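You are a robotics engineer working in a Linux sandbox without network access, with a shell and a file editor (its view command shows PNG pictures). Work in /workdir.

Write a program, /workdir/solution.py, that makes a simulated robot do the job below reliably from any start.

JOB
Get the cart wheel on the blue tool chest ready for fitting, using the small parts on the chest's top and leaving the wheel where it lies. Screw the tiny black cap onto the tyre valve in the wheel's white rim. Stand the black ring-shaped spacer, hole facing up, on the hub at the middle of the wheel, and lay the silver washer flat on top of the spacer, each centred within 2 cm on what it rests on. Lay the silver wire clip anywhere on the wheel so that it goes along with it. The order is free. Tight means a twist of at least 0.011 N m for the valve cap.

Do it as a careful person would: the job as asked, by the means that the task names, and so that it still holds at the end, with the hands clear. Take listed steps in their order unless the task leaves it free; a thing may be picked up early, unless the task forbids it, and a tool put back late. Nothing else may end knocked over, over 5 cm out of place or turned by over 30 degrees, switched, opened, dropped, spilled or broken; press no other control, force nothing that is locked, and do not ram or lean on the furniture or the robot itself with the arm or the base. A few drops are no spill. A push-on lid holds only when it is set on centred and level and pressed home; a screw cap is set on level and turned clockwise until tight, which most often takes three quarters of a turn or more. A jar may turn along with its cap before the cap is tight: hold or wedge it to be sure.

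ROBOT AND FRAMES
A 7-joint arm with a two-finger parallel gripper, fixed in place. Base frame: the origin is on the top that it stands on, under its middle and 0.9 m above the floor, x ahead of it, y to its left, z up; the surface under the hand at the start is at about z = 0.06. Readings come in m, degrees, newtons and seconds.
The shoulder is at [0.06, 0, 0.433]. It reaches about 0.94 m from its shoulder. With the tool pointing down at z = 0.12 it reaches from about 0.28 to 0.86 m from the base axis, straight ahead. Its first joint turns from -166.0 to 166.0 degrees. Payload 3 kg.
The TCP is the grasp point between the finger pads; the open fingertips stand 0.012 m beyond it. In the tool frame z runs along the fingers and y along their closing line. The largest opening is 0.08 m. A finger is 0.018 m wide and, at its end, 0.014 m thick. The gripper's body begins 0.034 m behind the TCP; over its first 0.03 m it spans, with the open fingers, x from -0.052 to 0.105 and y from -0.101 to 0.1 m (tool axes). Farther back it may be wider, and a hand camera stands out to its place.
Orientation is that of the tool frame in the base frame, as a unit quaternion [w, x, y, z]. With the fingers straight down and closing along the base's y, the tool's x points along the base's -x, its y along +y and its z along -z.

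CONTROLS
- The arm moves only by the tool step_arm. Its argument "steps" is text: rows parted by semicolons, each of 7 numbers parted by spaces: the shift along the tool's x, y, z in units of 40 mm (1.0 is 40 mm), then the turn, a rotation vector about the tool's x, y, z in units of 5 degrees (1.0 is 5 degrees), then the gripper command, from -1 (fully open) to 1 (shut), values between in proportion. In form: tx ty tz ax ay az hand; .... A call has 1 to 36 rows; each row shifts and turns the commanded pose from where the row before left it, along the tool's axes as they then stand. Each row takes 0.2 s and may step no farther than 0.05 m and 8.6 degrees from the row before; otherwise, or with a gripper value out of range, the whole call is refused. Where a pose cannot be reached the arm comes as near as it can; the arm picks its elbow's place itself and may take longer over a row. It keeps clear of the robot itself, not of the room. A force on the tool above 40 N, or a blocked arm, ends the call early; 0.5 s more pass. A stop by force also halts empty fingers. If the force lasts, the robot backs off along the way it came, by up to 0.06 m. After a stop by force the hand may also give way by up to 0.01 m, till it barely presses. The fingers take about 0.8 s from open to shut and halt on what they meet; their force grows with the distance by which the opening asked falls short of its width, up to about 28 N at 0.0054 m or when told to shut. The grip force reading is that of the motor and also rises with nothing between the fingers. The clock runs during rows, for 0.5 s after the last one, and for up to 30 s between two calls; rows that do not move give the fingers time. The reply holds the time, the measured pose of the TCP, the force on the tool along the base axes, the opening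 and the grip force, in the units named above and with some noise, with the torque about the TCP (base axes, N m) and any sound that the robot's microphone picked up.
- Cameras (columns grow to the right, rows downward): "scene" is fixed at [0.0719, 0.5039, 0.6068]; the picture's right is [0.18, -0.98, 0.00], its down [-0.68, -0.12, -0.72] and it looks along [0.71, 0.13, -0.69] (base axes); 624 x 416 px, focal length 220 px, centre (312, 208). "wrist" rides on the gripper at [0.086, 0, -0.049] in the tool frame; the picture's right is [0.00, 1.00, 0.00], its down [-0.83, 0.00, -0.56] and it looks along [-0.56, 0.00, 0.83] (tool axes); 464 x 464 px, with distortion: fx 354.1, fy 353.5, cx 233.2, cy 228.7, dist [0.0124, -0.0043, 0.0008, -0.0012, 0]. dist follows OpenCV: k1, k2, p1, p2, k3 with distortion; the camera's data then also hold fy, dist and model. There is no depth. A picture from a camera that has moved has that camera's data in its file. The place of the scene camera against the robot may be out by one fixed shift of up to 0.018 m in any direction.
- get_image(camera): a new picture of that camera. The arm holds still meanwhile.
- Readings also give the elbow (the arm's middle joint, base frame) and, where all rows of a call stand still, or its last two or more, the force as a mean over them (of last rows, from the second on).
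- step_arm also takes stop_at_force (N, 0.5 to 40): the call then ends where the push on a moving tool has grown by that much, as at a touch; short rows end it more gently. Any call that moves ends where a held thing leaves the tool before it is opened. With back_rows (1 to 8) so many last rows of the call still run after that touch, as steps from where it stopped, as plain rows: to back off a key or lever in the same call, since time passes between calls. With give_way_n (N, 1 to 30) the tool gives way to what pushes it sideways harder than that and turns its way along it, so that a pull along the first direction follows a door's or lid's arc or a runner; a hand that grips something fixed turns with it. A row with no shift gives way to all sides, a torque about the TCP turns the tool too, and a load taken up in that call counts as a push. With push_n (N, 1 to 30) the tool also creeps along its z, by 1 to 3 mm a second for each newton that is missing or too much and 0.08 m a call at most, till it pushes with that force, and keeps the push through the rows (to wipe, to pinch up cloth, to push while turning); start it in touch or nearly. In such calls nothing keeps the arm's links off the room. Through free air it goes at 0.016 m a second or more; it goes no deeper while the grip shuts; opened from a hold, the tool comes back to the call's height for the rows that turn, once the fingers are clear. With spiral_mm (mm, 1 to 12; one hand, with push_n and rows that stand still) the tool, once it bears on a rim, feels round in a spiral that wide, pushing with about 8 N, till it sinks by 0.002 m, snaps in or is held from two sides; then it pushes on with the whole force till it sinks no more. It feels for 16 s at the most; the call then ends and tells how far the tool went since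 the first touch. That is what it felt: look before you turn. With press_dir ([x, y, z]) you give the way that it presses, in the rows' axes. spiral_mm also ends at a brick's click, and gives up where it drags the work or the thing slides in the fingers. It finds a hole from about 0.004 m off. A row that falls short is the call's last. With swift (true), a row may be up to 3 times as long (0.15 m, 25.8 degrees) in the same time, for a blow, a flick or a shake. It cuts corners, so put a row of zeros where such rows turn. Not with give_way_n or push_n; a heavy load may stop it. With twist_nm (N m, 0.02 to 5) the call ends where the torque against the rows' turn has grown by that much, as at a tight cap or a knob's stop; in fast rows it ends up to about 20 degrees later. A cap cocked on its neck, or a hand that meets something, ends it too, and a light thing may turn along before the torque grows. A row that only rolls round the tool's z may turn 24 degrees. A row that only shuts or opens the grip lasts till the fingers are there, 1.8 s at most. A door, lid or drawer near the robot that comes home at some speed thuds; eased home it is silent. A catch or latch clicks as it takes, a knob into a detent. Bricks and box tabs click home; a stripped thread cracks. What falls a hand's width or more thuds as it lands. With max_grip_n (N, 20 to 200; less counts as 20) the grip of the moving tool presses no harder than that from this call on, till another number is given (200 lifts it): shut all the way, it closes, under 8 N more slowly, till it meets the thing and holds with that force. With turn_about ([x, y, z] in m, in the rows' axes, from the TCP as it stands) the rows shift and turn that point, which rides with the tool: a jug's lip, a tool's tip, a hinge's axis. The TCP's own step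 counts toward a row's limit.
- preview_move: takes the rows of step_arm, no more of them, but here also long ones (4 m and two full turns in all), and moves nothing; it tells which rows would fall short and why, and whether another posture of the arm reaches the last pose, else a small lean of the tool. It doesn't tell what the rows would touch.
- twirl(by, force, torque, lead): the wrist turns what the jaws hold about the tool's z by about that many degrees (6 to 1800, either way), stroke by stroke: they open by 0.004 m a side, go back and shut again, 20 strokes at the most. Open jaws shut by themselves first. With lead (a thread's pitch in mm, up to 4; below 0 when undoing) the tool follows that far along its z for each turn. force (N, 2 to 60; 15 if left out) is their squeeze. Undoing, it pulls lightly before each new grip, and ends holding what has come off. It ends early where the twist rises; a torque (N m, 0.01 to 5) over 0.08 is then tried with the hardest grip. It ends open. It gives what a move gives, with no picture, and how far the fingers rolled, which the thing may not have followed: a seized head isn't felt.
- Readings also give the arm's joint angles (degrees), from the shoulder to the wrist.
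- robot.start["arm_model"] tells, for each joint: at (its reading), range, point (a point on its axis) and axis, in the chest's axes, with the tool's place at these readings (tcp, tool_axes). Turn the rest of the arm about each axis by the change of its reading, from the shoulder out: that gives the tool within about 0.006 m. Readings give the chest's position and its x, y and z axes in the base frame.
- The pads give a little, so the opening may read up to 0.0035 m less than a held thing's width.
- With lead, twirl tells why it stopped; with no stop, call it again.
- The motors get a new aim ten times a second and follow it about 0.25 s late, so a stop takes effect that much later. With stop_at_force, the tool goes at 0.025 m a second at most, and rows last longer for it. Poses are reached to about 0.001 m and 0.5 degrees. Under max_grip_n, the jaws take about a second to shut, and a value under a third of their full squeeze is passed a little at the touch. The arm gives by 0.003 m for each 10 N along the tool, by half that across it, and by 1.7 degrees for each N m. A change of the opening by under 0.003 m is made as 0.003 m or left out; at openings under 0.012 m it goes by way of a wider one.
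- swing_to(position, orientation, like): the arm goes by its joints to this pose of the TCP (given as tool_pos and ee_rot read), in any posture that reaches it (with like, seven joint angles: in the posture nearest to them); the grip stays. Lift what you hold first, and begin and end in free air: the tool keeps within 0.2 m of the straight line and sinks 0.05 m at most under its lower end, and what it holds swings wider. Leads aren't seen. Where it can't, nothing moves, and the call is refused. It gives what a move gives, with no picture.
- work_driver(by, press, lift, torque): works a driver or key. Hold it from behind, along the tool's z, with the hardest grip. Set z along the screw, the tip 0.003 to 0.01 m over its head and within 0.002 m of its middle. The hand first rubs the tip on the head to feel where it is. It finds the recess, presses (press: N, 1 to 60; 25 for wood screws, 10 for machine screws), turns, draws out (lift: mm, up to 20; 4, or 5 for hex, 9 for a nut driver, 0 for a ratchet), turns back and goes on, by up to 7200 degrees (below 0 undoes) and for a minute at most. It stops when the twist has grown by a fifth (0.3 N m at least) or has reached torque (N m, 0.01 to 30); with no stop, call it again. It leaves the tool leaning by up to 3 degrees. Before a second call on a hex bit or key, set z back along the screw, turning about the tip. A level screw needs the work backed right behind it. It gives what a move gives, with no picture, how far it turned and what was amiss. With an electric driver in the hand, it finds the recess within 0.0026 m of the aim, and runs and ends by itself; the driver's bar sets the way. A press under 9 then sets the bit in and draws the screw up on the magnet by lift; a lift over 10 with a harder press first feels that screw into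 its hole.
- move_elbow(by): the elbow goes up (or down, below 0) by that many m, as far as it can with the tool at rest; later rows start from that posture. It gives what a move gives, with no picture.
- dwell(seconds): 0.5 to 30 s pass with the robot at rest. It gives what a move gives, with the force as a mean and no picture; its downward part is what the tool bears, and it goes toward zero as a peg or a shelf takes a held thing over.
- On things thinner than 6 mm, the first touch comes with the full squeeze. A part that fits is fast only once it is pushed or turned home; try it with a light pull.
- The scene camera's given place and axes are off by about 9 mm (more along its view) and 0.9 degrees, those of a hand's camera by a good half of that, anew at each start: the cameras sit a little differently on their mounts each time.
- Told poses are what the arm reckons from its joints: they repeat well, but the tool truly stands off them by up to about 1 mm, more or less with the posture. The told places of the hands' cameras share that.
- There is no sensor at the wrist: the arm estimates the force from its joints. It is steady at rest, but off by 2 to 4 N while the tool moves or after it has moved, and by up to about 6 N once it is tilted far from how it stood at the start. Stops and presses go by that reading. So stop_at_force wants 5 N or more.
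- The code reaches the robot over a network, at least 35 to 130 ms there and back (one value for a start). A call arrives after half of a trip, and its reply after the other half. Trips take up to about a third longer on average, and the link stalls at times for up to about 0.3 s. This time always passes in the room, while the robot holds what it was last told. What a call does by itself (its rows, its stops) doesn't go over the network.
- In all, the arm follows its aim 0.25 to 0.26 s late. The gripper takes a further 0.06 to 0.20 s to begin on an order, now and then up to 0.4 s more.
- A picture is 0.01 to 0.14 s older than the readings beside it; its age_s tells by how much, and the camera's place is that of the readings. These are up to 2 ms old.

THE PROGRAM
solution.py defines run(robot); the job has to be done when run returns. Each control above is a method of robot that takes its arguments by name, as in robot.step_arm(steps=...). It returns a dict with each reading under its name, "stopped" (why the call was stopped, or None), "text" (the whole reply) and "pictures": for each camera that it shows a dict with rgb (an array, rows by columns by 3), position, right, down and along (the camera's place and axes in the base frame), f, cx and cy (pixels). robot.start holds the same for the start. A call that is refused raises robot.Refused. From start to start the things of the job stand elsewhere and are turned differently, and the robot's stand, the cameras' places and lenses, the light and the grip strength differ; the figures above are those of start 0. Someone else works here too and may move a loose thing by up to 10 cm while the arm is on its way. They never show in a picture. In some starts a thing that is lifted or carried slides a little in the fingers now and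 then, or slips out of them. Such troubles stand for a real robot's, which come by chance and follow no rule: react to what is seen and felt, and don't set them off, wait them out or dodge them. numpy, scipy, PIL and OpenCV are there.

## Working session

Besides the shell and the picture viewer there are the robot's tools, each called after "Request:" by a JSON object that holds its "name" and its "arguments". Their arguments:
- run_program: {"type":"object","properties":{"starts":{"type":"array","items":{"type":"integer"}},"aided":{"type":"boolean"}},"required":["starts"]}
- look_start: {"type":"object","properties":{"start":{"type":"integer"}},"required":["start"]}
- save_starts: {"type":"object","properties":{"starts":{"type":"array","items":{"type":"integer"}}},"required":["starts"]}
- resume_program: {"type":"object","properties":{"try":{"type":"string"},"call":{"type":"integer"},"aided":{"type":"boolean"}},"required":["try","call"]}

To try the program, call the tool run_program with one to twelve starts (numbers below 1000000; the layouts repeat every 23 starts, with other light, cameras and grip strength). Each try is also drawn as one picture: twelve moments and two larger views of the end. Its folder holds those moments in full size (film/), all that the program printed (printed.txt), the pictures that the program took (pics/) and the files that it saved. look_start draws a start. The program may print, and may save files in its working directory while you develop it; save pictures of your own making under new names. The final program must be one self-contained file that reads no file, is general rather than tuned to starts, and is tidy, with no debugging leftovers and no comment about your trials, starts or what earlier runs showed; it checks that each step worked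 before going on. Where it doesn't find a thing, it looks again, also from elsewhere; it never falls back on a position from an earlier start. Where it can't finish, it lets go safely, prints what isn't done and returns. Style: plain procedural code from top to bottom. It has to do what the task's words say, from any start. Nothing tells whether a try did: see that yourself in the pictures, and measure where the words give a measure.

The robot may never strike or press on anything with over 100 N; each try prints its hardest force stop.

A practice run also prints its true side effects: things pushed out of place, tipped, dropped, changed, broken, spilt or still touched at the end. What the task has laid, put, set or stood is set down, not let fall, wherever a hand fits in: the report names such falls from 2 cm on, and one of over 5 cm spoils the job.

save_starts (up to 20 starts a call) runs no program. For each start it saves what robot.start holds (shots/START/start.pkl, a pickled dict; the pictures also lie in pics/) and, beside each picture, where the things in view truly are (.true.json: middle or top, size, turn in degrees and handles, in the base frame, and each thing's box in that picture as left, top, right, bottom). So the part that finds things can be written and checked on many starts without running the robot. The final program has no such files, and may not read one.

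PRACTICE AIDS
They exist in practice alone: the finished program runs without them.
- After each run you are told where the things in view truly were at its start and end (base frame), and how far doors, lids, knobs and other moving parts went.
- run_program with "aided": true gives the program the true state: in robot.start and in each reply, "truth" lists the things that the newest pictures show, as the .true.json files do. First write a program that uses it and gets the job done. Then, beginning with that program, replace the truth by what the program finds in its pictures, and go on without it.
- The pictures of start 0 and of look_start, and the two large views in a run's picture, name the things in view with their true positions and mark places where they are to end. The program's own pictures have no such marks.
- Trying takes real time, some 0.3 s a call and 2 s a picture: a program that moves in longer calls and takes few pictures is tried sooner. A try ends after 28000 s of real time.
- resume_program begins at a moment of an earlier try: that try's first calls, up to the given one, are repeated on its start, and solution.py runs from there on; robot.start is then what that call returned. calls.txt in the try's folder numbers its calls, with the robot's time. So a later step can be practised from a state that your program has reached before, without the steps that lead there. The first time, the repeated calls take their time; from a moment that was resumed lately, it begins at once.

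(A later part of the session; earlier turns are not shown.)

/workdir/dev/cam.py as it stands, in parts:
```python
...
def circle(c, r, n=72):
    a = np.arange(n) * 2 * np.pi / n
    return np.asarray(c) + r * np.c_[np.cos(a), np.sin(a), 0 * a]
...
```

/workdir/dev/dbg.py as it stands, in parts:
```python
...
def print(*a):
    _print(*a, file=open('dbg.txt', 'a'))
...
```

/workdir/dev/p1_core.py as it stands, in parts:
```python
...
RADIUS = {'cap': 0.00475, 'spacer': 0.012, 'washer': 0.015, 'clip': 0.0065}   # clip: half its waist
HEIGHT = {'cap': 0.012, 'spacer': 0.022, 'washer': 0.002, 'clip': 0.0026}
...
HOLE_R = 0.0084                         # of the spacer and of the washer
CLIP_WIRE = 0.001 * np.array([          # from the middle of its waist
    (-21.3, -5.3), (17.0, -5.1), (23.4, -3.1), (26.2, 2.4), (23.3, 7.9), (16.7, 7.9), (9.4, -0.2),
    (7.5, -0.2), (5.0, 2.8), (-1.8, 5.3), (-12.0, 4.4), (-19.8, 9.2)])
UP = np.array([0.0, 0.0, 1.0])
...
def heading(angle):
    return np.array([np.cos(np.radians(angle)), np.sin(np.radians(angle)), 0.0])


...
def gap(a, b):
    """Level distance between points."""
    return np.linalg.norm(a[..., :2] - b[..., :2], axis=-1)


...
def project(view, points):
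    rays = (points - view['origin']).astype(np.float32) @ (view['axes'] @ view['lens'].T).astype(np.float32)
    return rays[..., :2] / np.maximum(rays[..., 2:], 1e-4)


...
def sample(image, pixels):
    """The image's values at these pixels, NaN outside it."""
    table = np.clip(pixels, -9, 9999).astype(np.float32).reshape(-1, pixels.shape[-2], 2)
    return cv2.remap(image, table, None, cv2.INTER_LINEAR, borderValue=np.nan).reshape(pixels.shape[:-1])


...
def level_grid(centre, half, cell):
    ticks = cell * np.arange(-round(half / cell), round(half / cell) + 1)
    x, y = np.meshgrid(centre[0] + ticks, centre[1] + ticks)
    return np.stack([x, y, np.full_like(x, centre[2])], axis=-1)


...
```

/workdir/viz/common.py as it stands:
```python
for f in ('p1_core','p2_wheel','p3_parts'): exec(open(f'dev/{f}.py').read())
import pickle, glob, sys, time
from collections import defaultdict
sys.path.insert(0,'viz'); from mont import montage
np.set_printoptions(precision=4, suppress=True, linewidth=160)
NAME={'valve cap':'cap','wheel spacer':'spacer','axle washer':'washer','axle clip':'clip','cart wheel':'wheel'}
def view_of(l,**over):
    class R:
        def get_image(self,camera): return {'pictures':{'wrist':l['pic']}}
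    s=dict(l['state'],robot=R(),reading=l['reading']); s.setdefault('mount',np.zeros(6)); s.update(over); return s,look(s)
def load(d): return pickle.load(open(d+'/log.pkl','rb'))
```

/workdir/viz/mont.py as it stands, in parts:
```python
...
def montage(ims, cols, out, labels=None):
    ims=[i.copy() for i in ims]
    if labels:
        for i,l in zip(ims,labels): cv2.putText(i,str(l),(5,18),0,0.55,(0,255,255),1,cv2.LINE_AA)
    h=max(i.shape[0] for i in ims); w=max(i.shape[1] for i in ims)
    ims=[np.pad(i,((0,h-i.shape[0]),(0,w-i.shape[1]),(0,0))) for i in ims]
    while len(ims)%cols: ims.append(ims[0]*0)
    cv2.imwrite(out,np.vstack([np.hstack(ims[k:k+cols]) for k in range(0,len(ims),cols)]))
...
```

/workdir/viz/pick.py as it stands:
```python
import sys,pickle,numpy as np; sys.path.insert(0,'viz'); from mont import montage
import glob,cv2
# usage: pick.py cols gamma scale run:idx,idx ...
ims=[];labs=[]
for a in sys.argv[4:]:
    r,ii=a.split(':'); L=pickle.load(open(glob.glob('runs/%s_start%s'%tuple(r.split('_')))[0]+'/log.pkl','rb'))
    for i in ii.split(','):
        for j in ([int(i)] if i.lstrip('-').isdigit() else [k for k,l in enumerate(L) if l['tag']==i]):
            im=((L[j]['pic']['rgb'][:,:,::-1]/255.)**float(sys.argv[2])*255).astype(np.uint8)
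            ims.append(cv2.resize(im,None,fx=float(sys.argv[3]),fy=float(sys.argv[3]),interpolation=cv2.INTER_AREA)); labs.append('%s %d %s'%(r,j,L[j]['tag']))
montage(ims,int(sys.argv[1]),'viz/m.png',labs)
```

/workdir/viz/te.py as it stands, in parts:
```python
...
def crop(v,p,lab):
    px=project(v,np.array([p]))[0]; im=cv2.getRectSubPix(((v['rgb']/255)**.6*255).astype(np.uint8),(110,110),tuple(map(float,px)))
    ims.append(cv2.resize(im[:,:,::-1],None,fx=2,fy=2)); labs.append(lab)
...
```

```bash
cd /workdir; cat > viz/crop.py <<'EOF'
exec(open('viz/common.py').read())
# crop.py cols gamma kind run:tag ...   crops round the kind's true/known place
ims=[];labs=[]
for a in sys.argv[4:]:
    r,tag=a.split(':'); L=load(glob.glob('runs/%s_start%s'%tuple(r.split('_')))[0])
    for j,l in enumerate(L):
        if l['tag']!=tag and str(j) not in tag.split(','): continue
        s,v=view_of(l); kind=sys.argv[3]
        t=[t for t in l['truth'] if NAME.get(t['name'])==kind]
        p=np.array(t[0]['centre']) if t else s['parts'][kind]['pos'] if kind in s['parts'] else None
        if p is None: continue
        u=project(v,p[None])[0]; h=int((0.02 if kind=='cap' else 0.036)*354/np.linalg.norm(p-v['origin']))
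        im=cv2.getRectSubPix(v['rgb'],(2*h,2*h),tuple(map(float,u)))
        im=((im[:,:,::-1].clip(0,255)/255.)**float(sys.argv[2])*255).astype(np.uint8)
        ims.append(cv2.resize(im,(200,200),interpolation=cv2.INTER_CUBIC)); labs.append('%s %d %s'%(r[4:],j,t and (t[0]['tilt'],int(t[0]['yaw']))))
montage(ims,int(sys.argv[1]),'viz/m.png',labs)
EOF
python viz/crop.py 8 0.6 cap "019_31:cap lying" "019_31:cap inverted" "019_37:cap lying" "019_37:cap inverted" 019_31:wheel; cp viz/m.png viz/m1.png; python viz/crop.py 9 0.6 spacer "019_31:spacer lying" 019_31:wheel "019_37:spacer lying" 019_37:wheel 018_30:17,18,19,20,21,22,23,24,25; cp viz/m.png viz/m2.png; python viz/pick.py 4 0.8 0.85 019_31:wheel 019_37:wheel 019_33:wheel
```

```text
(no output)
```

View /workdir/viz/m1.png

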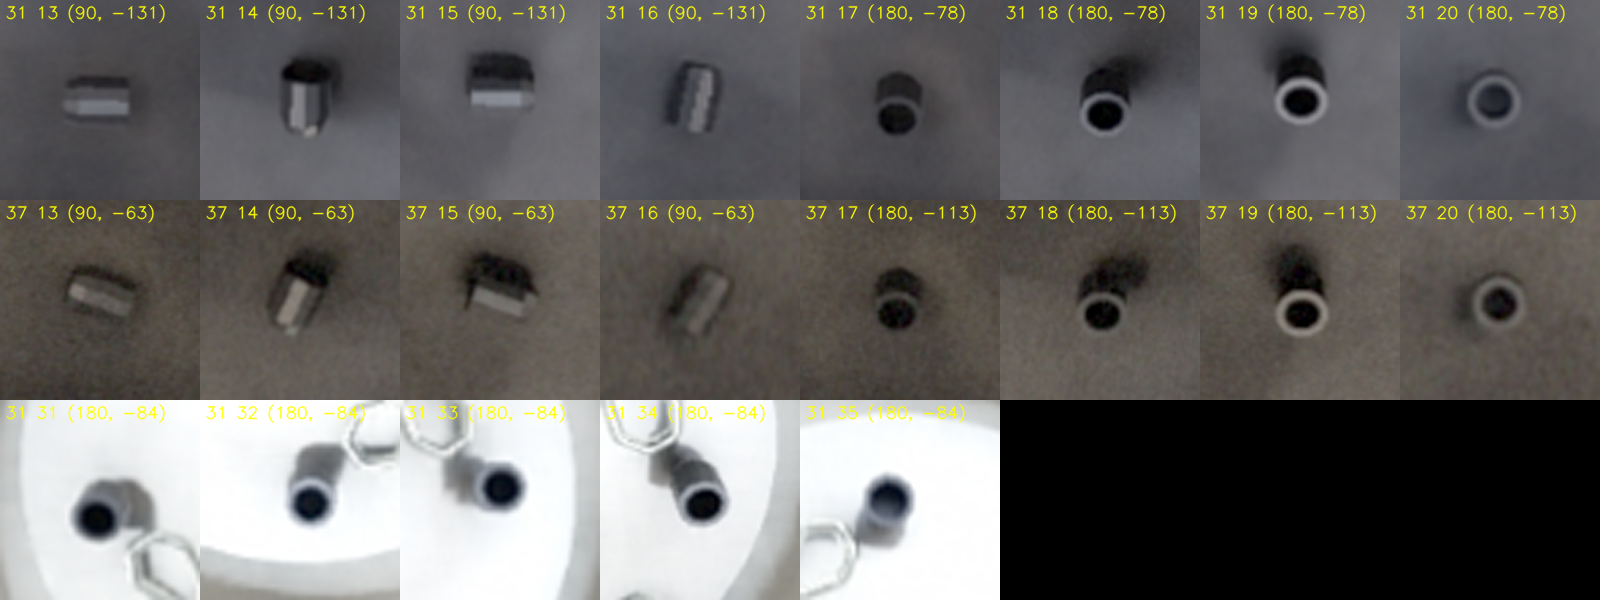

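View /workdir/viz/m2.png

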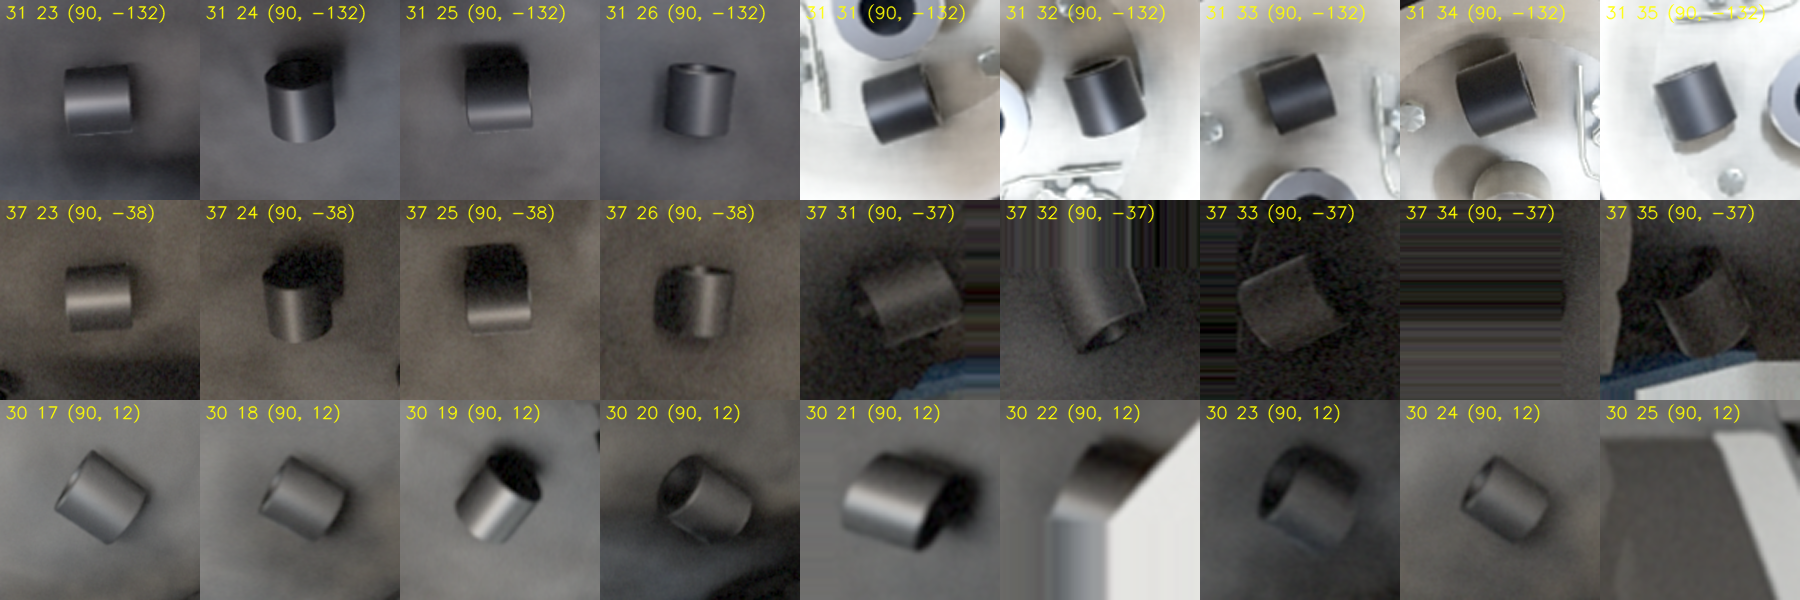

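View /workdir/viz/m.png

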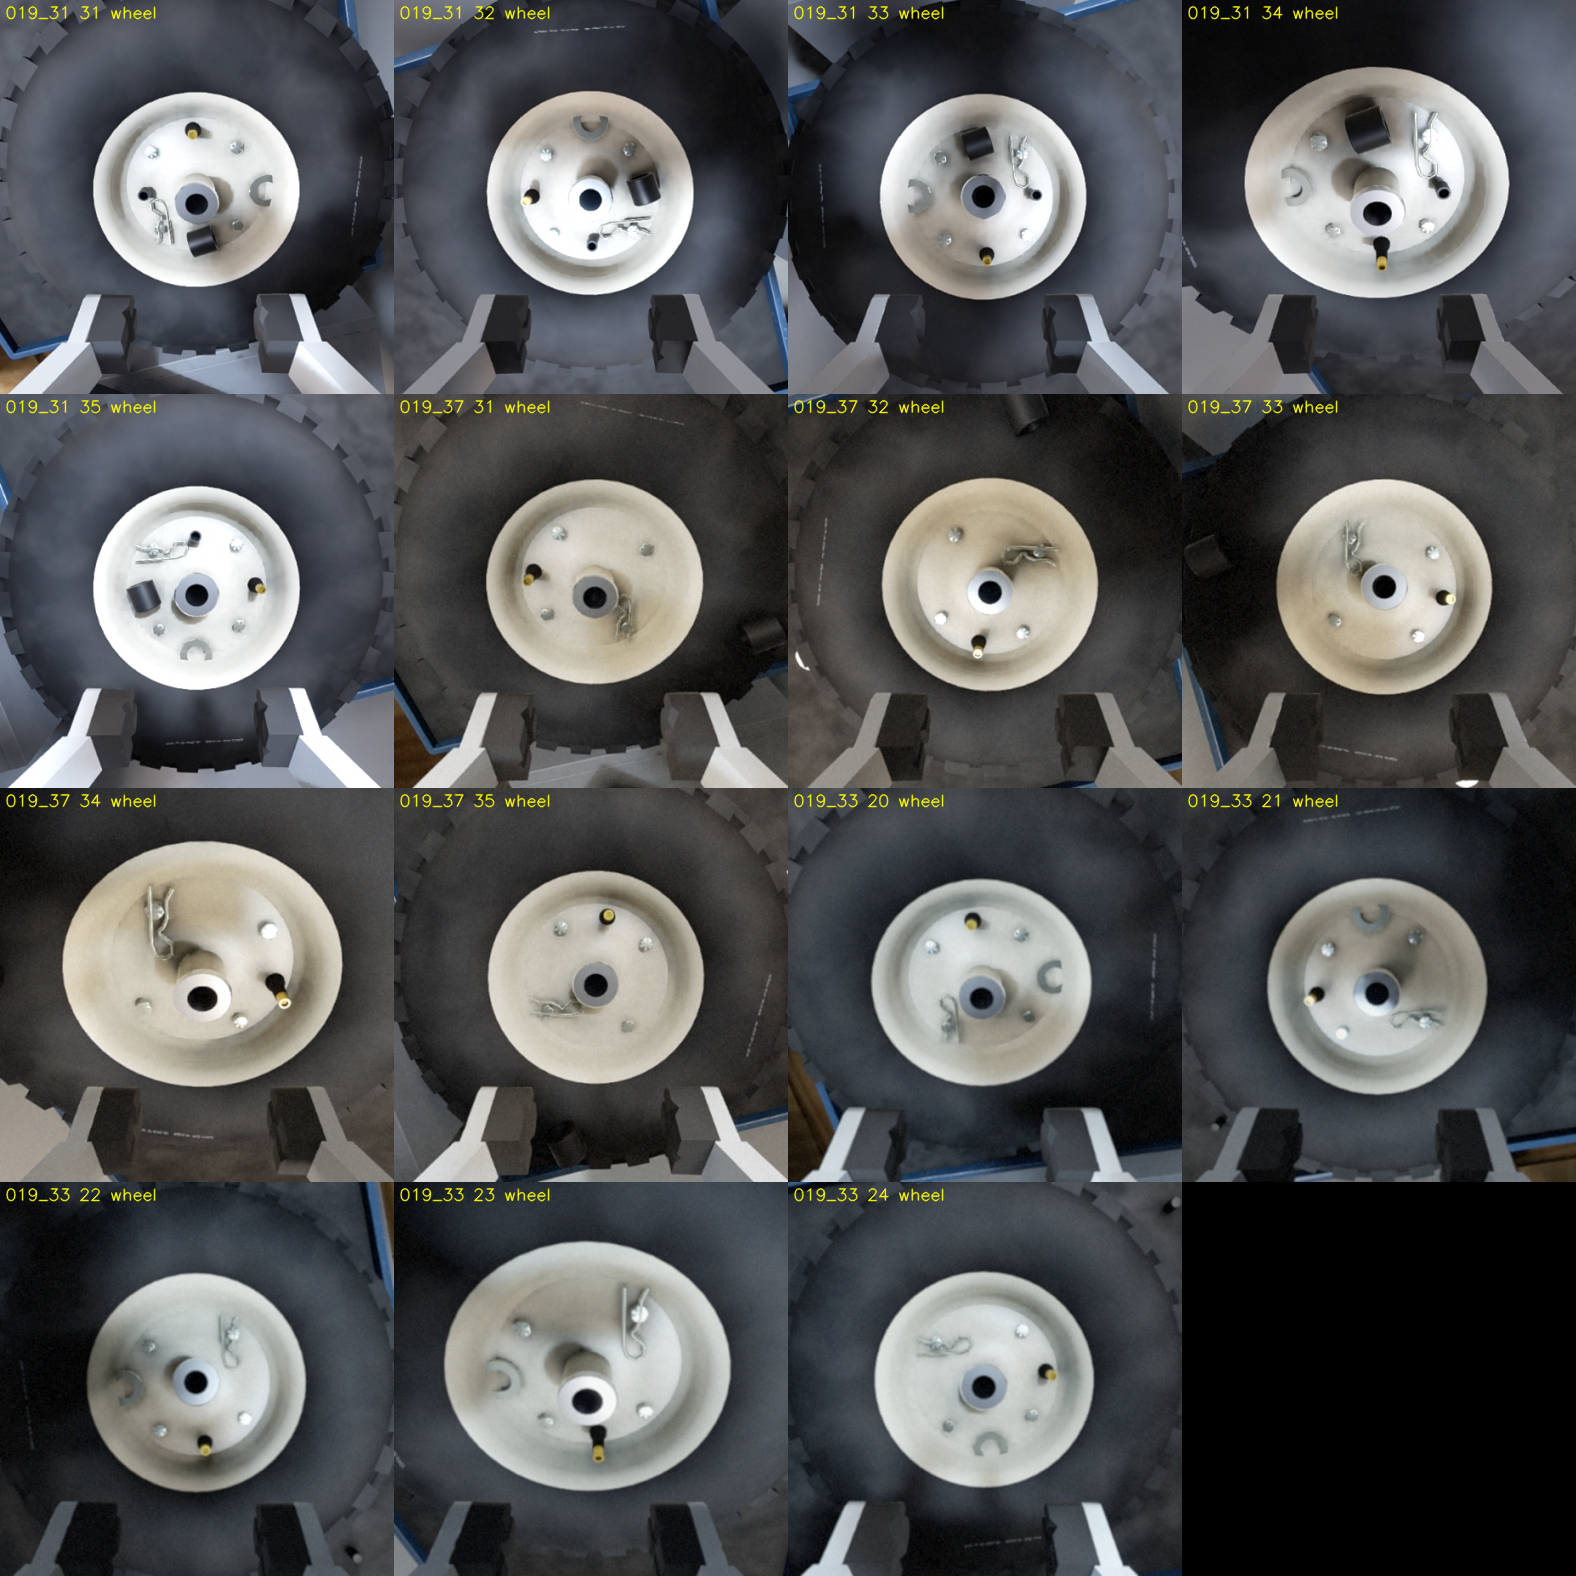

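```bash
cd /workdir
cat > dev/p3_new.py <<'EOF'


# ---------------------------------------------------------------- the small parts

def clip_wire(angle, flip, count):
    """Points along the clip's wire and its directions there."""
    lengths = np.r_[0, np.cumsum(np.linalg.norm(np.diff(CLIP_WIRE, axis=0), axis=1))]
    along = np.linspace(0.001, lengths[-1] - 0.001, count)
    wire = np.column_stack([np.interp(along, lengths, CLIP_WIRE[:, k]) for k in (0, 1)]) * [1, flip]
    wire = wire @ np.array([heading(angle), heading(angle + 90)])
    return wire, np.gradient(wire, axis=0)


def stature(part):
    return 2 * RADIUS[part['kind']] if part['stance'] == 'lying' else HEIGHT[part['kind']]


def outline(part):
    """Level discs that cover a part: their centres and their radius."""
    if part['kind'] == 'clip':
        return part['pos'] + clip_wire(part['angle'], part['flip'], 20)[0], 0.002
    return part['pos'][None], np.hypot(RADIUS[part['kind']], HEIGHT[part['kind']] / 2 * (part['stance'] == 'lying'))


def visible_edges(part, eye):
    """Points on the edges that a part shows to an eye, from its pos, and short stretches along them."""
    kind, middle = part['kind'], stature(part) / 2 * UP
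    if kind == 'clip':
        wire, along = clip_wire(part['angle'], part['flip'], 30)
        aside = np.cross(along, UP) * HEIGHT[kind] / 2 / np.linalg.norm(along, axis=1, keepdims=True)
        return middle + np.vstack([wire - aside, wire + aside]), np.vstack([along, along])
    sight = eye - part['pos'] - middle
    axis = heading(part['angle']) if part['stance'] == 'lying' else UP
    end = axis * HEIGHT[kind] / 2 * (1 if axis @ sight > 0 else -1)
    side = np.cross(axis, sight) / (np.linalg.norm(np.cross(axis, sight)) + 1e-9)
    turns = np.radians(np.arange(7.5, 360, 15))[:, None]
    spokes = np.cos(turns) * side + np.sin(turns) * np.cross(side, axis)
    chords = np.cross(spokes, axis) * np.radians(15)
    edges = [(end + RADIUS[kind] * spokes, RADIUS[kind] * chords)]
    if kind != 'cap' and abs(axis @ sight) > 0.3 * np.linalg.norm(sight):
        edges.append((end + HOLE_R * spokes, HOLE_R * chords))
    facing = spokes @ sight > RADIUS[kind]
    if kind != 'washer' and facing.any():
        edges.append((RADIUS[kind] * spokes[facing] - end, RADIUS[kind] * chords[facing]))
        steps = np.linspace(-5 / 6, 5 / 6, 6)[:, None] * end
        edges += [(steps + way * RADIUS[kind] * side, np.tile(end / 3, (6, 1))) for way in (-1, 1)]
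    points, stretches = (np.vstack(column) for column in zip(*edges))
    return middle + points, stretches


def grain(view):
    """The direction of the edges in a view, as complex numbers of twice their angle, near 1 in size where clear."""
    level = np.sqrt(np.exp(view['tone']))
    slope = cv2.Sobel(level, cv2.CV_32F, 0, 1) - 1j * cv2.Sobel(level, cv2.CV_32F, 1, 0)
    power = np.abs(slope) ** 2
    return np.nan_to_num(slope ** 2 / (power + FLOOR * np.nanmedian(power))).astype(np.complex64)
FLOOR = 6

def smoothed(field, sigma):
    return cv2.GaussianBlur(np.dstack([field.real, field.imag]), (0, 0), sigma)


def alignment(view, field, part, places):
    """How well the view's edges follow those of a part at these places, and the share of them in sight."""
    points, stretches = visible_edges(part, view['origin'])
    runs = project(view, part['pos'] + points + stretches) - project(view, part['pos'] + points)
    runs = runs[:, 0] + 1j * runs[:, 1]
    length = np.abs(runs) + 1e-6
    wanted = runs ** 2 / length / length.sum()
    pixels = project(view, places[:, None] + points)
    seen = cv2.remap(field, pixels, None, cv2.INTER_LINEAR)
    return seen[..., 0] @ wanted.real + seen[..., 1] @ wanted.imag, np.isfinite(sample(view['tone'], pixels)) @ length / length.sum()


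def stances(kind, place):
    part = {'kind': kind, 'pos': place, 'stance': 'upright', 'angle': 0.0, 'flip': 1}
    if kind == 'clip':
        return [dict(part, angle=angle, flip=flip) for angle in range(0, 360, 10) for flip in (-1, 1)]
    return [part] + [dict(part, stance='lying', angle=angle) for angle in range(0, 180, 15) if kind != 'washer']


def match(views, trials, half):
    """The best fit, within `half` metres, of one of these placings of a part."""
    fields = [grain(view) if 'grain' not in view else view['grain'] for view in views]
    pixels = [np.linalg.norm(view['origin'] - trials[0]['pos']) / view['lens'][0, 0] for view in views]
    for blur, span, cell, turn, keep in ((0.001, half, 0.0015, 5, 3), (0.0005, 0.0015, 0.0005, 2, 1), (0.0003, 0.0005, 0.00025, 0, 1)):
        soft = [smoothed(field, max(blur / pixel, 0.5)) for field, pixel in zip(fields, pixels)]
        fits = []
        for trial in trials:
            places = level_grid(trial['pos'], span, cell).reshape(-1, 3)
            total, sight = np.sum([alignment(view, field, trial, places) for view, field in zip(views, soft)], axis=0)
            score = total / np.maximum(sight, 1.0)
            fits.append(dict(trial, pos=places[score.argmax()], score=float(score.max()), sight=float(sight[score.argmax()])))
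        fits = sorted(fits, key=lambda fit: -fit['score'])[:keep]
        trials = [dict(fit, angle=fit['angle'] + k * turn) for fit in fits for k in (-1, 0, 1)]
    return fits[0]
EOF
cat > viz/tn.py <<'EOF'
exec(open('viz/common.py').read()); exec(open('dev/p3_new.py').read())
def true_part(l,kind):
    t=[t for t in l['truth'] if NAME.get(t['name'])==kind]
    if not t: return None
    t=t[0]; return np.array([*t['centre'][:2],t['foot_top_z'][0]]), t['tilt'], t['yaw']
for r,tag,kinds in [('019_31','cap lying','cap'),('019_37','cap lying','cap'),('019_31','cap inverted','cap'),('019_37','cap inverted','cap'),('019_31','spacer lying','spacer'),('019_37','spacer lying','spacer'),
   ('019_31','wheel','cap spacer washer clip'),('019_37','wheel','spacer clip'),('019_33','wheel','washer clip'),('019_25','wheel','washer clip'),('019_28','wheel','washer clip'),('019_35','wheel','washer clip')]:
    L=[l for l in load(glob.glob('runs/%s_start%s'%tuple(r.split('_')))[0]) if l['tag']==tag]
    V=[view_of(l)[1] for l in L]
    for v in V: v['grain']=grain(v)
    for kind in kinds.split():
        p,tilt,yaw=[x for x in (true_part(l,kind) for l in L) if x][0]
        t=time.time(); out=[]
        for vs in [V[:3]]+[[v] for v in V]:
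            m=match(vs,stances(kind,p+[.003,-.002,0]),0.012)
            out.append('%.2f%s%3d e%.1f'%(m['score'],m['stance'][0],m['angle']%180,1000*gap(m['pos'],p)))
        other={'cap':'spacer','spacer':'cap','washer':'spacer','clip':'washer'}[kind]
        m=match(V[:3],stances(other,p),0.015); m2=match(V[:3],stances(kind,p+[.04,0,0]),0.012)
        print(r,tag,kind,tilt,yaw%180,'|',' | '.join(out),'|| as',other,'%.2f'%m['score'],'aside %.2f'%m2['score'],'%.1fs'%(time.time()-t))
EOF
python viz/tn.py
```

```text
019_31 cap lying cap 90 49.0 | 0.39l142 e1.1 | 0.41l143 e1.2 | 0.63l138 e1.2 | 0.58l150 e5.5 | 0.50l145 e2.7 || as spacer 0.15 aside 0.05 0.3s
019_37 cap lying cap 90 117.0 | 0.31l 30 e0.5 | 0.35l 33 e0.4 | 0.49l 30 e0.7 | 0.43l 25 e3.2 | 0.42l 32 e1.2 || as spacer 0.12 aside 0.04 0.2s
019_31 cap inverted cap 180 102.0 | 0.56u173 e1.8 | 0.62u173 e0.7 | 0.55u173 e0.7 | 0.77u173 e2.5 | 0.76u173 e0.8 || as spacer 0.12 aside 0.06 0.2s
019_37 cap inverted cap 180 67.0 | 0.49u173 e0.5 | 0.47u173 e0.5 | 0.45l127 e4.8 | 0.65u173 e0.4 | 0.69u173 e1.1 || as spacer 0.09 aside 0.04 0.2s
019_31 spacer lying spacer 90 48.0 | 0.46l140 e1.3 | 0.52l 45 e1.1 | 0.63l140 e2.2 | 0.75l138 e8.2 | 0.67l137 e0.5 || as cap 0.31 aside 0.11 0.3s
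019_37 spacer lying spacer 90 142.0 | 0.33l 53 e7.5 | 0.41l142 e11.0 | 0.41l 52 e2.4 | 0.67l 52 e7.2 | 0.57l137 e5.3 || as cap 0.20 aside 0.08 0.2s
019_31 wheel cap 180 96.0 | 0.68u173 e2.2 | 0.74u173 e2.2 | 0.62u173 e2.3 | 0.71u173 e2.2 | 0.72u173 e1.3 | 0.83u173 e1.8 || as spacer 0.26 aside 0.31 0.2s
019_31 wheel spacer 90 48.0 | 0.69l138 e2.8 | 0.73l138 e3.9 | 0.75l 48 e2.8 | 0.73l138 e2.3 | 0.70l137 e9.8 | 0.79l140 e2.0 || as cap 0.36 aside 0.24 0.2s
019_31 wheel washer 0 79.0 | 0.35u173 e2.3 | 0.52u173 e1.2 | 0.34u173 e2.8 | 0.27u173 e3.2 | 0.40u173 e1.8 | 0.48u173 e2.2 || as spacer 0.24 aside 0.05 0.1s
019_31 wheel clip 90 124.0 | 0.52u 40 e5.6 | 0.57u 38 e5.9 | 0.54u 40 e5.8 | 0.54u 37 e5.9 | 0.54u 37 e4.7 | 0.57u 35 e6.9 || as washer 0.21 aside 0.25 0.7s
019_37 wheel spacer 90 143.0 | 0.32l 55 e2.0 | 0.33l 55 e3.5 | 0.36l 55 e1.7 | 0.34l 53 e2.4 | 0.07l 10 e1.5 | 0.37l 50 e2.9 || as cap 0.19 aside 0.13 0.3s
019_37 wheel clip 90 27.0 | 0.43u117 e3.8 | 0.41u128 e14.2 | 0.56u117 e4.0 | 0.53u115 e4.0 | 0.66u117 e3.6 | 0.42u122 e3.3 || as washer 0.12 aside 0.17 0.8s
019_33 wheel washer 0 174.0 | 0.32u173 e0.3 | 0.57u173 e0.0 | 0.19u173 e5.8 | 0.17u173 e5.6 | 0.39u173 e0.7 | 0.48u173 e0.0 || as spacer 0.21 aside 0.06 0.1s
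019_33 wheel clip 90 83.0 | 0.40u177 e3.2 | 0.42u173 e5.1 | 0.41u177 e3.4 | 0.44u177 e3.4 | 0.57u170 e3.6 | 0.47u177 e3.1 || as washer 0.15 aside 0.22 0.8s
019_25 wheel washer 0 5.0 | 0.67u173 e0.8 | 0.50u173 e0.4 | 0.83u173 e0.7 | 0.71u173 e0.9 | 0.59u173 e0.8 | 0.41u173 e0.7 || as spacer 0.33 aside 0.08 0.1s
019_25 wheel clip 90 129.0 | 0.40u 38 e5.2 | 0.31u 55 e14.3 | 0.53u 38 e4.8 | 0.51u 38 e5.5 | 0.53u 40 e3.8 | 0.31u 40 e12.5 || as washer 0.17 aside 0.09 0.8s
019_28 wheel washer 0 139.0 | 0.73u173 e0.5 | 0.69u173 e0.0 | 0.87u173 e1.1 | 0.74u173 e0.5 | 0.73u173 e0.8 | 0.62u173 e0.6 || as spacer 0.37 aside 0.06 0.1s
019_28 wheel clip 90 127.0 | 0.47u 37 e4.7 | 0.45u 52 e8.7 | 0.50u 37 e4.5 | 0.57u 37 e4.4 | 0.58u 40 e6.0 | 0.45u 38 e4.5 || as washer 0.22 aside 0.18 0.8s
019_35 wheel washer 0 140.0 | 0.72u173 e1.0 | 0.59u173 e0.8 | 0.79u173 e1.0 | 0.80u173 e1.5 | 0.62u173 e1.5 | 0.51u173 e0.6 || as spacer 0.38 aside 0.08 0.1s
019_35 wheel clip 90 129.0 | 0.40u 38 e2.5 | 0.40u 58 e12.6 | 0.52u 38 e2.3 | 0.48u 37 e2.6 | 0.54u 42 e3.5 | 0.35u 40 e4.7 || as washer 0.20 aside 0.13 0.8s<string>:56: RuntimeWarning: invalid value encountered in divide
```

```bash
cd /workdir; cat > viz/to.py <<'EOF'
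exec(open('viz/common.py').read()); exec(open('dev/p3_new.py').read())
import warnings; warnings.simplefilter('ignore')
def true_part(l,kind):
    t=[t for t in l['truth'] if NAME.get(t['name'])==kind]
    if not t: return None
    t=t[0]; return np.array([*t['centre'][:2],t['foot_top_z'][0]]), t['tilt'], t['yaw']
ims=[];labs=[]
for r,tag,kind in [('019_31','cap lying','cap'),('019_37','cap lying','cap'),('019_31','spacer lying','spacer'),('019_37','spacer lying','spacer')]:
    L=[l for l in load(glob.glob('runs/%s_start%s'%tuple(r.split('_')))[0]) if l['tag']==tag]
    V=[view_of(l)[1] for l in L]
    p,tilt,yaw=[x for x in (true_part(l,kind) for l in L) if x][0]
    print(L[0]['state']['top'], p, L[0]['state']['mount'])
    part=dict(kind=kind,pos=p,stance='lying',angle=yaw+90,flip=1)
    for v in V:
        u=project(v,(p+stature(part)/2*UP)[None])[0]; h=int((0.014 if kind=='cap' else 0.028)*354/np.linalg.norm(p-v['origin'])); k=200/(2*h)
        im=cv2.getRectSubPix(v['rgb'],(2*h,2*h),tuple(map(float,u)))
        im=cv2.resize(((im[:,:,::-1].clip(0,255)/255.)**0.6*255).astype(np.uint8),(200,200),interpolation=cv2.INTER_CUBIC)
        g=grain(v); hsv=np.dstack([(np.angle(g)+np.pi)/2/np.pi*180,np.full(g.shape,255),np.abs(g)*255]).astype(np.uint8)
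        gi=cv2.resize(cv2.getRectSubPix(cv2.cvtColor(hsv,cv2.COLOR_HSV2BGR),(2*h,2*h),tuple(map(float,u))),(200,200),interpolation=cv2.INTER_CUBIC)
        for q in project(v,p+visible_edges(part,v['origin'])[0]):
            for I in (im,gi): cv2.circle(I,tuple(((q-u)*k+99.5).round().astype(int)),1,(0,0,255) if I is im else (255,255,255),-1)
        ims+=[im,gi]; labs+=[r,'']
montage(ims,8,'viz/m.png',labs)
EOF
python viz/to.py
```

```text
0.05987539988252712 [0.511 0.568 0.058] [ 0.0002 -0.001  -0.0024  0.002   0.0046 -0.003 ]
0.05989490952162925 [ 0.6   -0.472  0.058] [-0.0023  0.0001  0.0069 -0.0019  0.0002  0.0006]
0.05987539988252712 [0.612 0.515 0.055] [ 0.0002 -0.001  -0.0024  0.002   0.0046 -0.003 ]
0.05989490952162925 [ 0.617 -0.528  0.055] [-0.0023  0.0001  0.0069 -0.0019  0.0002  0.0006]
```

View /workdir/viz/m.png

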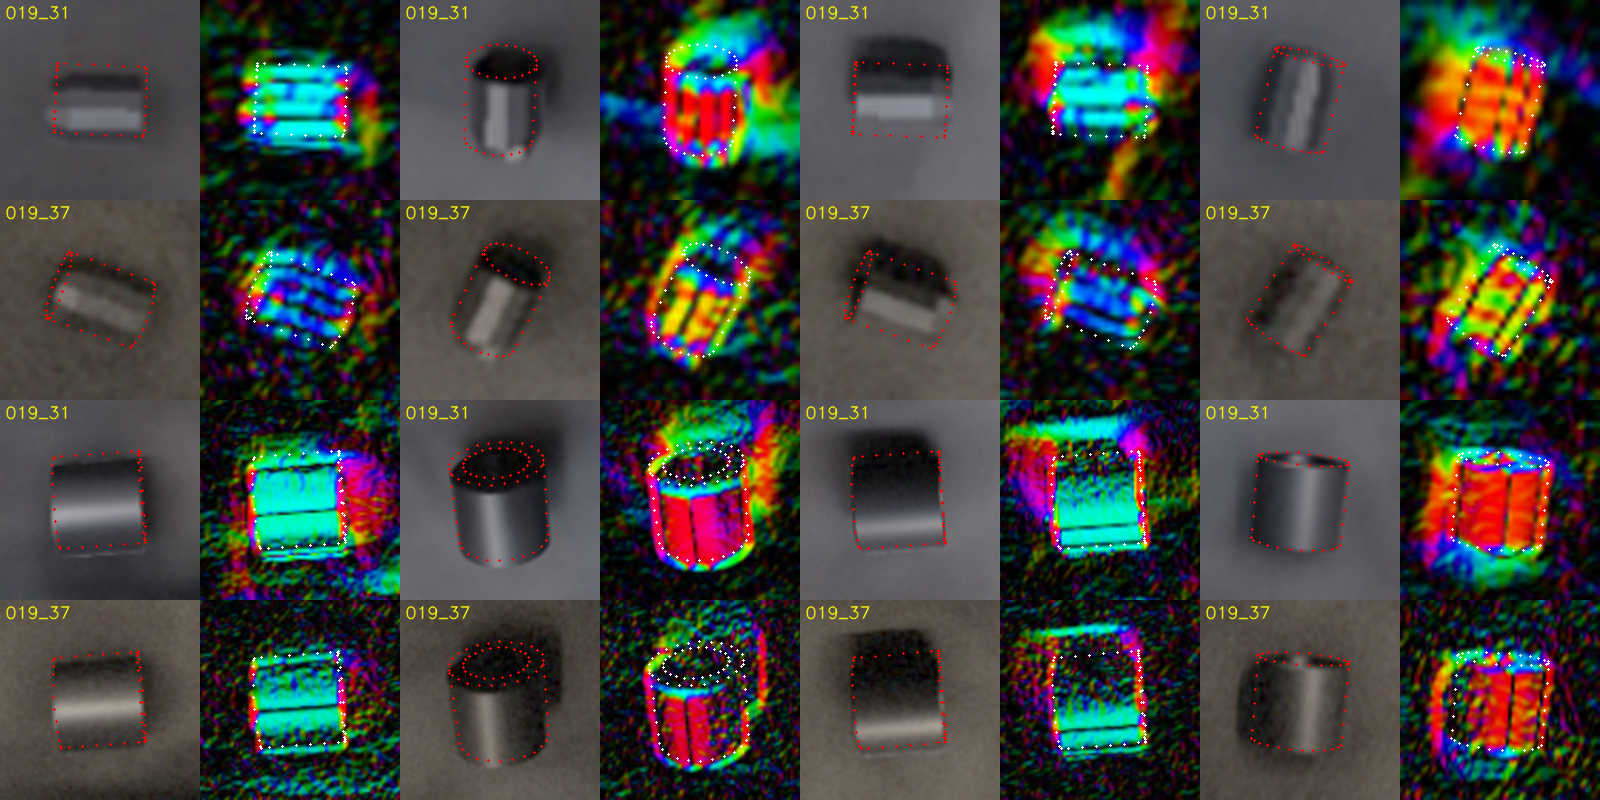

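```bash
cd /workdir; python - <<'EOF'
p='dev/p3_new.py'; t=open(p).read()
t=t.replace("""        edges += [(steps + way * RADIUS[kind] * side, np.tile(end / 3, (6, 1))) for way in (-1, 1)]
""","""        edges += [(steps + way * RADIUS[kind] * side, np.tile(end / 3, (6, 1))) for way in (-1, 1)]
        if part['stance'] == 'lying':
            # The shine on its back runs along it.
            edges += [(steps + RADIUS[kind] * spoke, np.tile(end / BAND, (6, 1))) for spoke in spokes[facing][1::2]]
""").replace("FLOOR = 6","FLOOR = 6; BAND = 12")
open(p,'w').write(t)
p='viz/tn.py'; t=open(p).read()
t=t.replace("return np.array([*t['centre'][:2],t['foot_top_z'][0]]), t['tilt'], t['yaw']","return np.array([*t['centre'][:2],t['centre'][2]-(RADIUS[kind] if t['tilt']==90 and kind!='clip' else HEIGHT[kind]/2)]), t['tilt'], t['yaw']+90")
t=t.replace("def true_part","import warnings; warnings.simplefilter('ignore')\nif len(sys.argv)>1: exec(sys.argv[1])\ndef true_part")
open(p,'w').write(t)
EOF
python viz/tn.py; python viz/tn.py 'FLOOR=20' | head -12
```

```text
019_31 cap lying cap 90 139.0 | 0.37l142 e0.6 | 0.49l143 e0.4 | 0.59l140 e1.1 | 0.59l152 e6.5 | 0.55l142 e3.1 || as spacer 0.11 aside 0.05 0.4s
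019_37 cap lying cap 90 27.0 | 0.34l 27 e1.2 | 0.41l 28 e1.3 | 0.46l 28 e1.0 | 0.42l 25 e4.5 | 0.44l 33 e1.0 || as spacer 0.09 aside 0.04 0.4s
019_31 cap inverted cap 180 12.0 | 0.56u173 e1.8 | 0.62u173 e0.7 | 0.55u173 e0.7 | 0.77u173 e2.5 | 0.76u173 e0.8 || as spacer 0.09 aside 0.06 0.4s
019_37 cap inverted cap 180 157.0 | 0.49u173 e0.5 | 0.47u173 e0.5 | 0.40l128 e5.0 | 0.65u173 e0.4 | 0.69u173 e1.1 || as spacer 0.08 aside 0.03 0.3s
019_31 spacer lying spacer 90 138.0 | 0.61l140 e0.6 | 0.66l138 e0.8 | 0.64l140 e0.6 | 0.69l140 e9.8 | 0.68l137 e0.7 || as cap 0.33 aside 0.10 0.4s
019_37 spacer lying spacer 90 52.0 | 0.33l 55 e9.1 | 0.56l 52 e1.1 | 0.39l 52 e0.6 | 0.56l 52 e9.0 | 0.47l 47 e3.6 || as cap 0.23 aside 0.05 0.4s
019_31 wheel cap 180 6.0 | 0.68u173 e2.2 | 0.74u173 e2.2 | 0.62u173 e2.3 | 0.71u173 e2.2 | 0.72u173 e1.3 | 0.83u173 e1.8 || as spacer 0.23 aside 0.31 0.3s
019_31 wheel spacer 90 138.0 | 0.65l138 e1.8 | 0.71l138 e1.6 | 0.65l138 e2.6 | 0.64l138 e1.8 | 0.62l135 e11.0 | 0.77l140 e1.1 || as cap 0.37 aside 0.22 0.3s
019_31 wheel washer 0 169.0 | 0.35u173 e2.3 | 0.52u173 e1.2 | 0.34u173 e2.8 | 0.27u173 e3.2 | 0.40u173 e1.8 | 0.48u173 e2.2 || as spacer 0.20 aside 0.05 0.1s
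019_31 wheel clip 90 34.0 | 0.52u 40 e5.6 | 0.57u 38 e5.7 | 0.53u 37 e6.7 | 0.54u 33 e7.1 | 0.54u 37 e4.7 | 0.57u 35 e6.9 || as washer 0.21 aside 0.25 0.7s
019_37 wheel spacer 90 53.0 | 0.37l 53 e0.7 | 0.34l 53 e0.5 | 0.34l 53 e0.5 | 0.35l 53 e0.8 | 0.05l 10 e5.2 | 0.35l 50 e0.4 || as cap 0.20 aside 0.12 0.3s
019_37 wheel clip 90 117.0 | 0.44u117 e4.0 | 0.43u125 e16.5 | 0.56u117 e4.0 | 0.53u115 e4.3 | 0.67u117 e3.6 | 0.42u122 e3.6 || as washer 0.12 aside 0.17 0.7s
019_33 wheel washer 0 84.0 | 0.32u173 e0.3 | 0.57u173 e0.0 | 0.19u173 e5.8 | 0.17u173 e5.6 | 0.39u173 e0.7 | 0.48u173 e0.0 || as spacer 0.18 aside 0.06 0.1s
019_33 wheel clip 90 173.0 | 0.40u177 e3.2 | 0.42u173 e5.1 | 0.42u177 e3.4 | 0.44u177 e3.5 | 0.57u170 e3.6 | 0.47u177 e3.1 || as washer 0.15 aside 0.22 0.7s
019_25 wheel washer 0 95.0 | 0.67u173 e0.8 | 0.50u173 e0.4 | 0.83u173 e0.7 | 0.71u173 e0.9 | 0.59u173 e0.8 | 0.41u173 e0.7 || as spacer 0.33 aside 0.08 0.1s
019_25 wheel clip 90 39.0 | 0.40u 38 e5.5 | 0.31u 55 e14.0 | 0.53u 38 e5.2 | 0.50u 38 e5.5 | 0.54u 40 e4.4 | 0.31u 40 e12.5 || as washer 0.18 aside 0.09 0.8s
019_28 wheel washer 0 49.0 | 0.73u173 e0.5 | 0.69u173 e0.0 | 0.87u173 e1.1 | 0.74u173 e0.5 | 0.73u173 e0.8 | 0.62u173 e0.6 || as spacer 0.37 aside 0.06 0.1s
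019_28 wheel clip 90 37.0 | 0.47u 37 e4.7 | 0.44u 52 e9.0 | 0.50u 37 e4.7 | 0.57u 37 e4.4 | 0.59u 40 e6.0 | 0.45u 38 e4.7 || as washer 0.22 aside 0.15 0.7s
019_35 wheel washer 0 50.0 | 0.72u173 e1.0 | 0.59u173 e0.8 | 0.79u173 e1.0 | 0.80u173 e1.5 | 0.62u173 e1.5 | 0.51u173 e0.6 || as spacer 0.38 aside 0.08 0.1s
019_35 wheel clip 90 39.0 | 0.40u 38 e2.5 | 0.40u 58 e12.4 | 0.52u 38 e2.7 | 0.48u 37 e2.4 | 0.54u 42 e3.5 | 0.35u 40 e4.7 || as washer 0.20 aside 0.13 0.7s
019_31 cap lying cap 90 139.0 | 0.32l142 e0.6 | 0.43l143 e0.4 | 0.54l140 e1.1 | 0.51l152 e6.5 | 0.49l143 e2.9 || as spacer 0.09 aside 0.02 0.4s
019_37 cap lying cap 90 27.0 | 0.25l 27 e1.1 | 0.28l 42 e2.0 | 0.35l 28 e1.0 | 0.31l 25 e4.5 | 0.33l 32 e1.0 || as spacer 0.06 aside 0.01 0.3s
019_31 cap inverted cap 180 12.0 | 0.51u173 e1.8 | 0.53u173 e0.7 | 0.49u173 e0.7 | 0.72u173 e2.8 | 0.65u173 e0.8 || as spacer 0.07 aside 0.03 0.3s
019_37 cap inverted cap 180 157.0 | 0.38u173 e0.5 | 0.35u173 e1.1 | 0.33u173 e1.1 | 0.54u173 e0.3 | 0.56u173 e1.2 || as spacer 0.06 aside 0.01 0.3s
019_31 spacer lying spacer 90 138.0 | 0.53l140 e0.6 | 0.59l138 e0.7 | 0.55l140 e0.6 | 0.60l138 e9.9 | 0.60l137 e0.7 || as cap 0.27 aside 0.06 0.3s
019_37 spacer lying spacer 90 52.0 | 0.25l 55 e9.3 | 0.43l 52 e0.9 | 0.29l 52 e0.6 | 0.43l 52 e9.2 | 0.35l 48 e3.4 || as cap 0.18 aside 0.04 0.3s
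019_31 wheel cap 180 6.0 | 0.65u173 e2.0 | 0.71u173 e2.1 | 0.60u173 e2.3 | 0.68u173 e2.2 | 0.69u173 e1.5 | 0.79u173 e1.8 || as spacer 0.20 aside 0.26 0.3s
019_31 wheel spacer 90 138.0 | 0.60l138 e2.0 | 0.67l138 e1.6 | 0.61l138 e2.6 | 0.57l138 e2.4 | 0.69l138 e2.0 | 0.73l140 e1.3 || as cap 0.34 aside 0.17 0.3s
019_31 wheel washer 0 169.0 | 0.30u173 e2.1 | 0.49u173 e1.5 | 0.25u173 e2.8 | 0.23u173 e2.9 | 0.32u173 e1.8 | 0.44u173 e2.2 || as spacer 0.15 aside 0.07 0.1s
019_31 wheel clip 90 34.0 | 0.47u 35 e6.9 | 0.53u 37 e6.7 | 0.49u 33 e7.5 | 0.48u 33 e7.1 | 0.46u 37 e4.7 | 0.52u 35 e6.9 || as washer 0.17 aside 0.21 0.7s
019_37 wheel spacer 90 53.0 | 0.27l 53 e0.7 | 0.25l 53 e0.5 | 0.24l 53 e0.5 | 0.25l 53 e0.7 | 0.03l 10 e5.2 | 0.26l 53 e0.4 || as cap 0.13 aside 0.10 0.4s
019_37 wheel clip 90 117.0 | 0.36u117 e4.0 | 0.31u125 e12.9 | 0.47u117 e3.7 | 0.43u115 e4.3 | 0.60u117 e3.6 | 0.32u117 e3.0 || as washer 0.09 aside 0.13 0.7s
```

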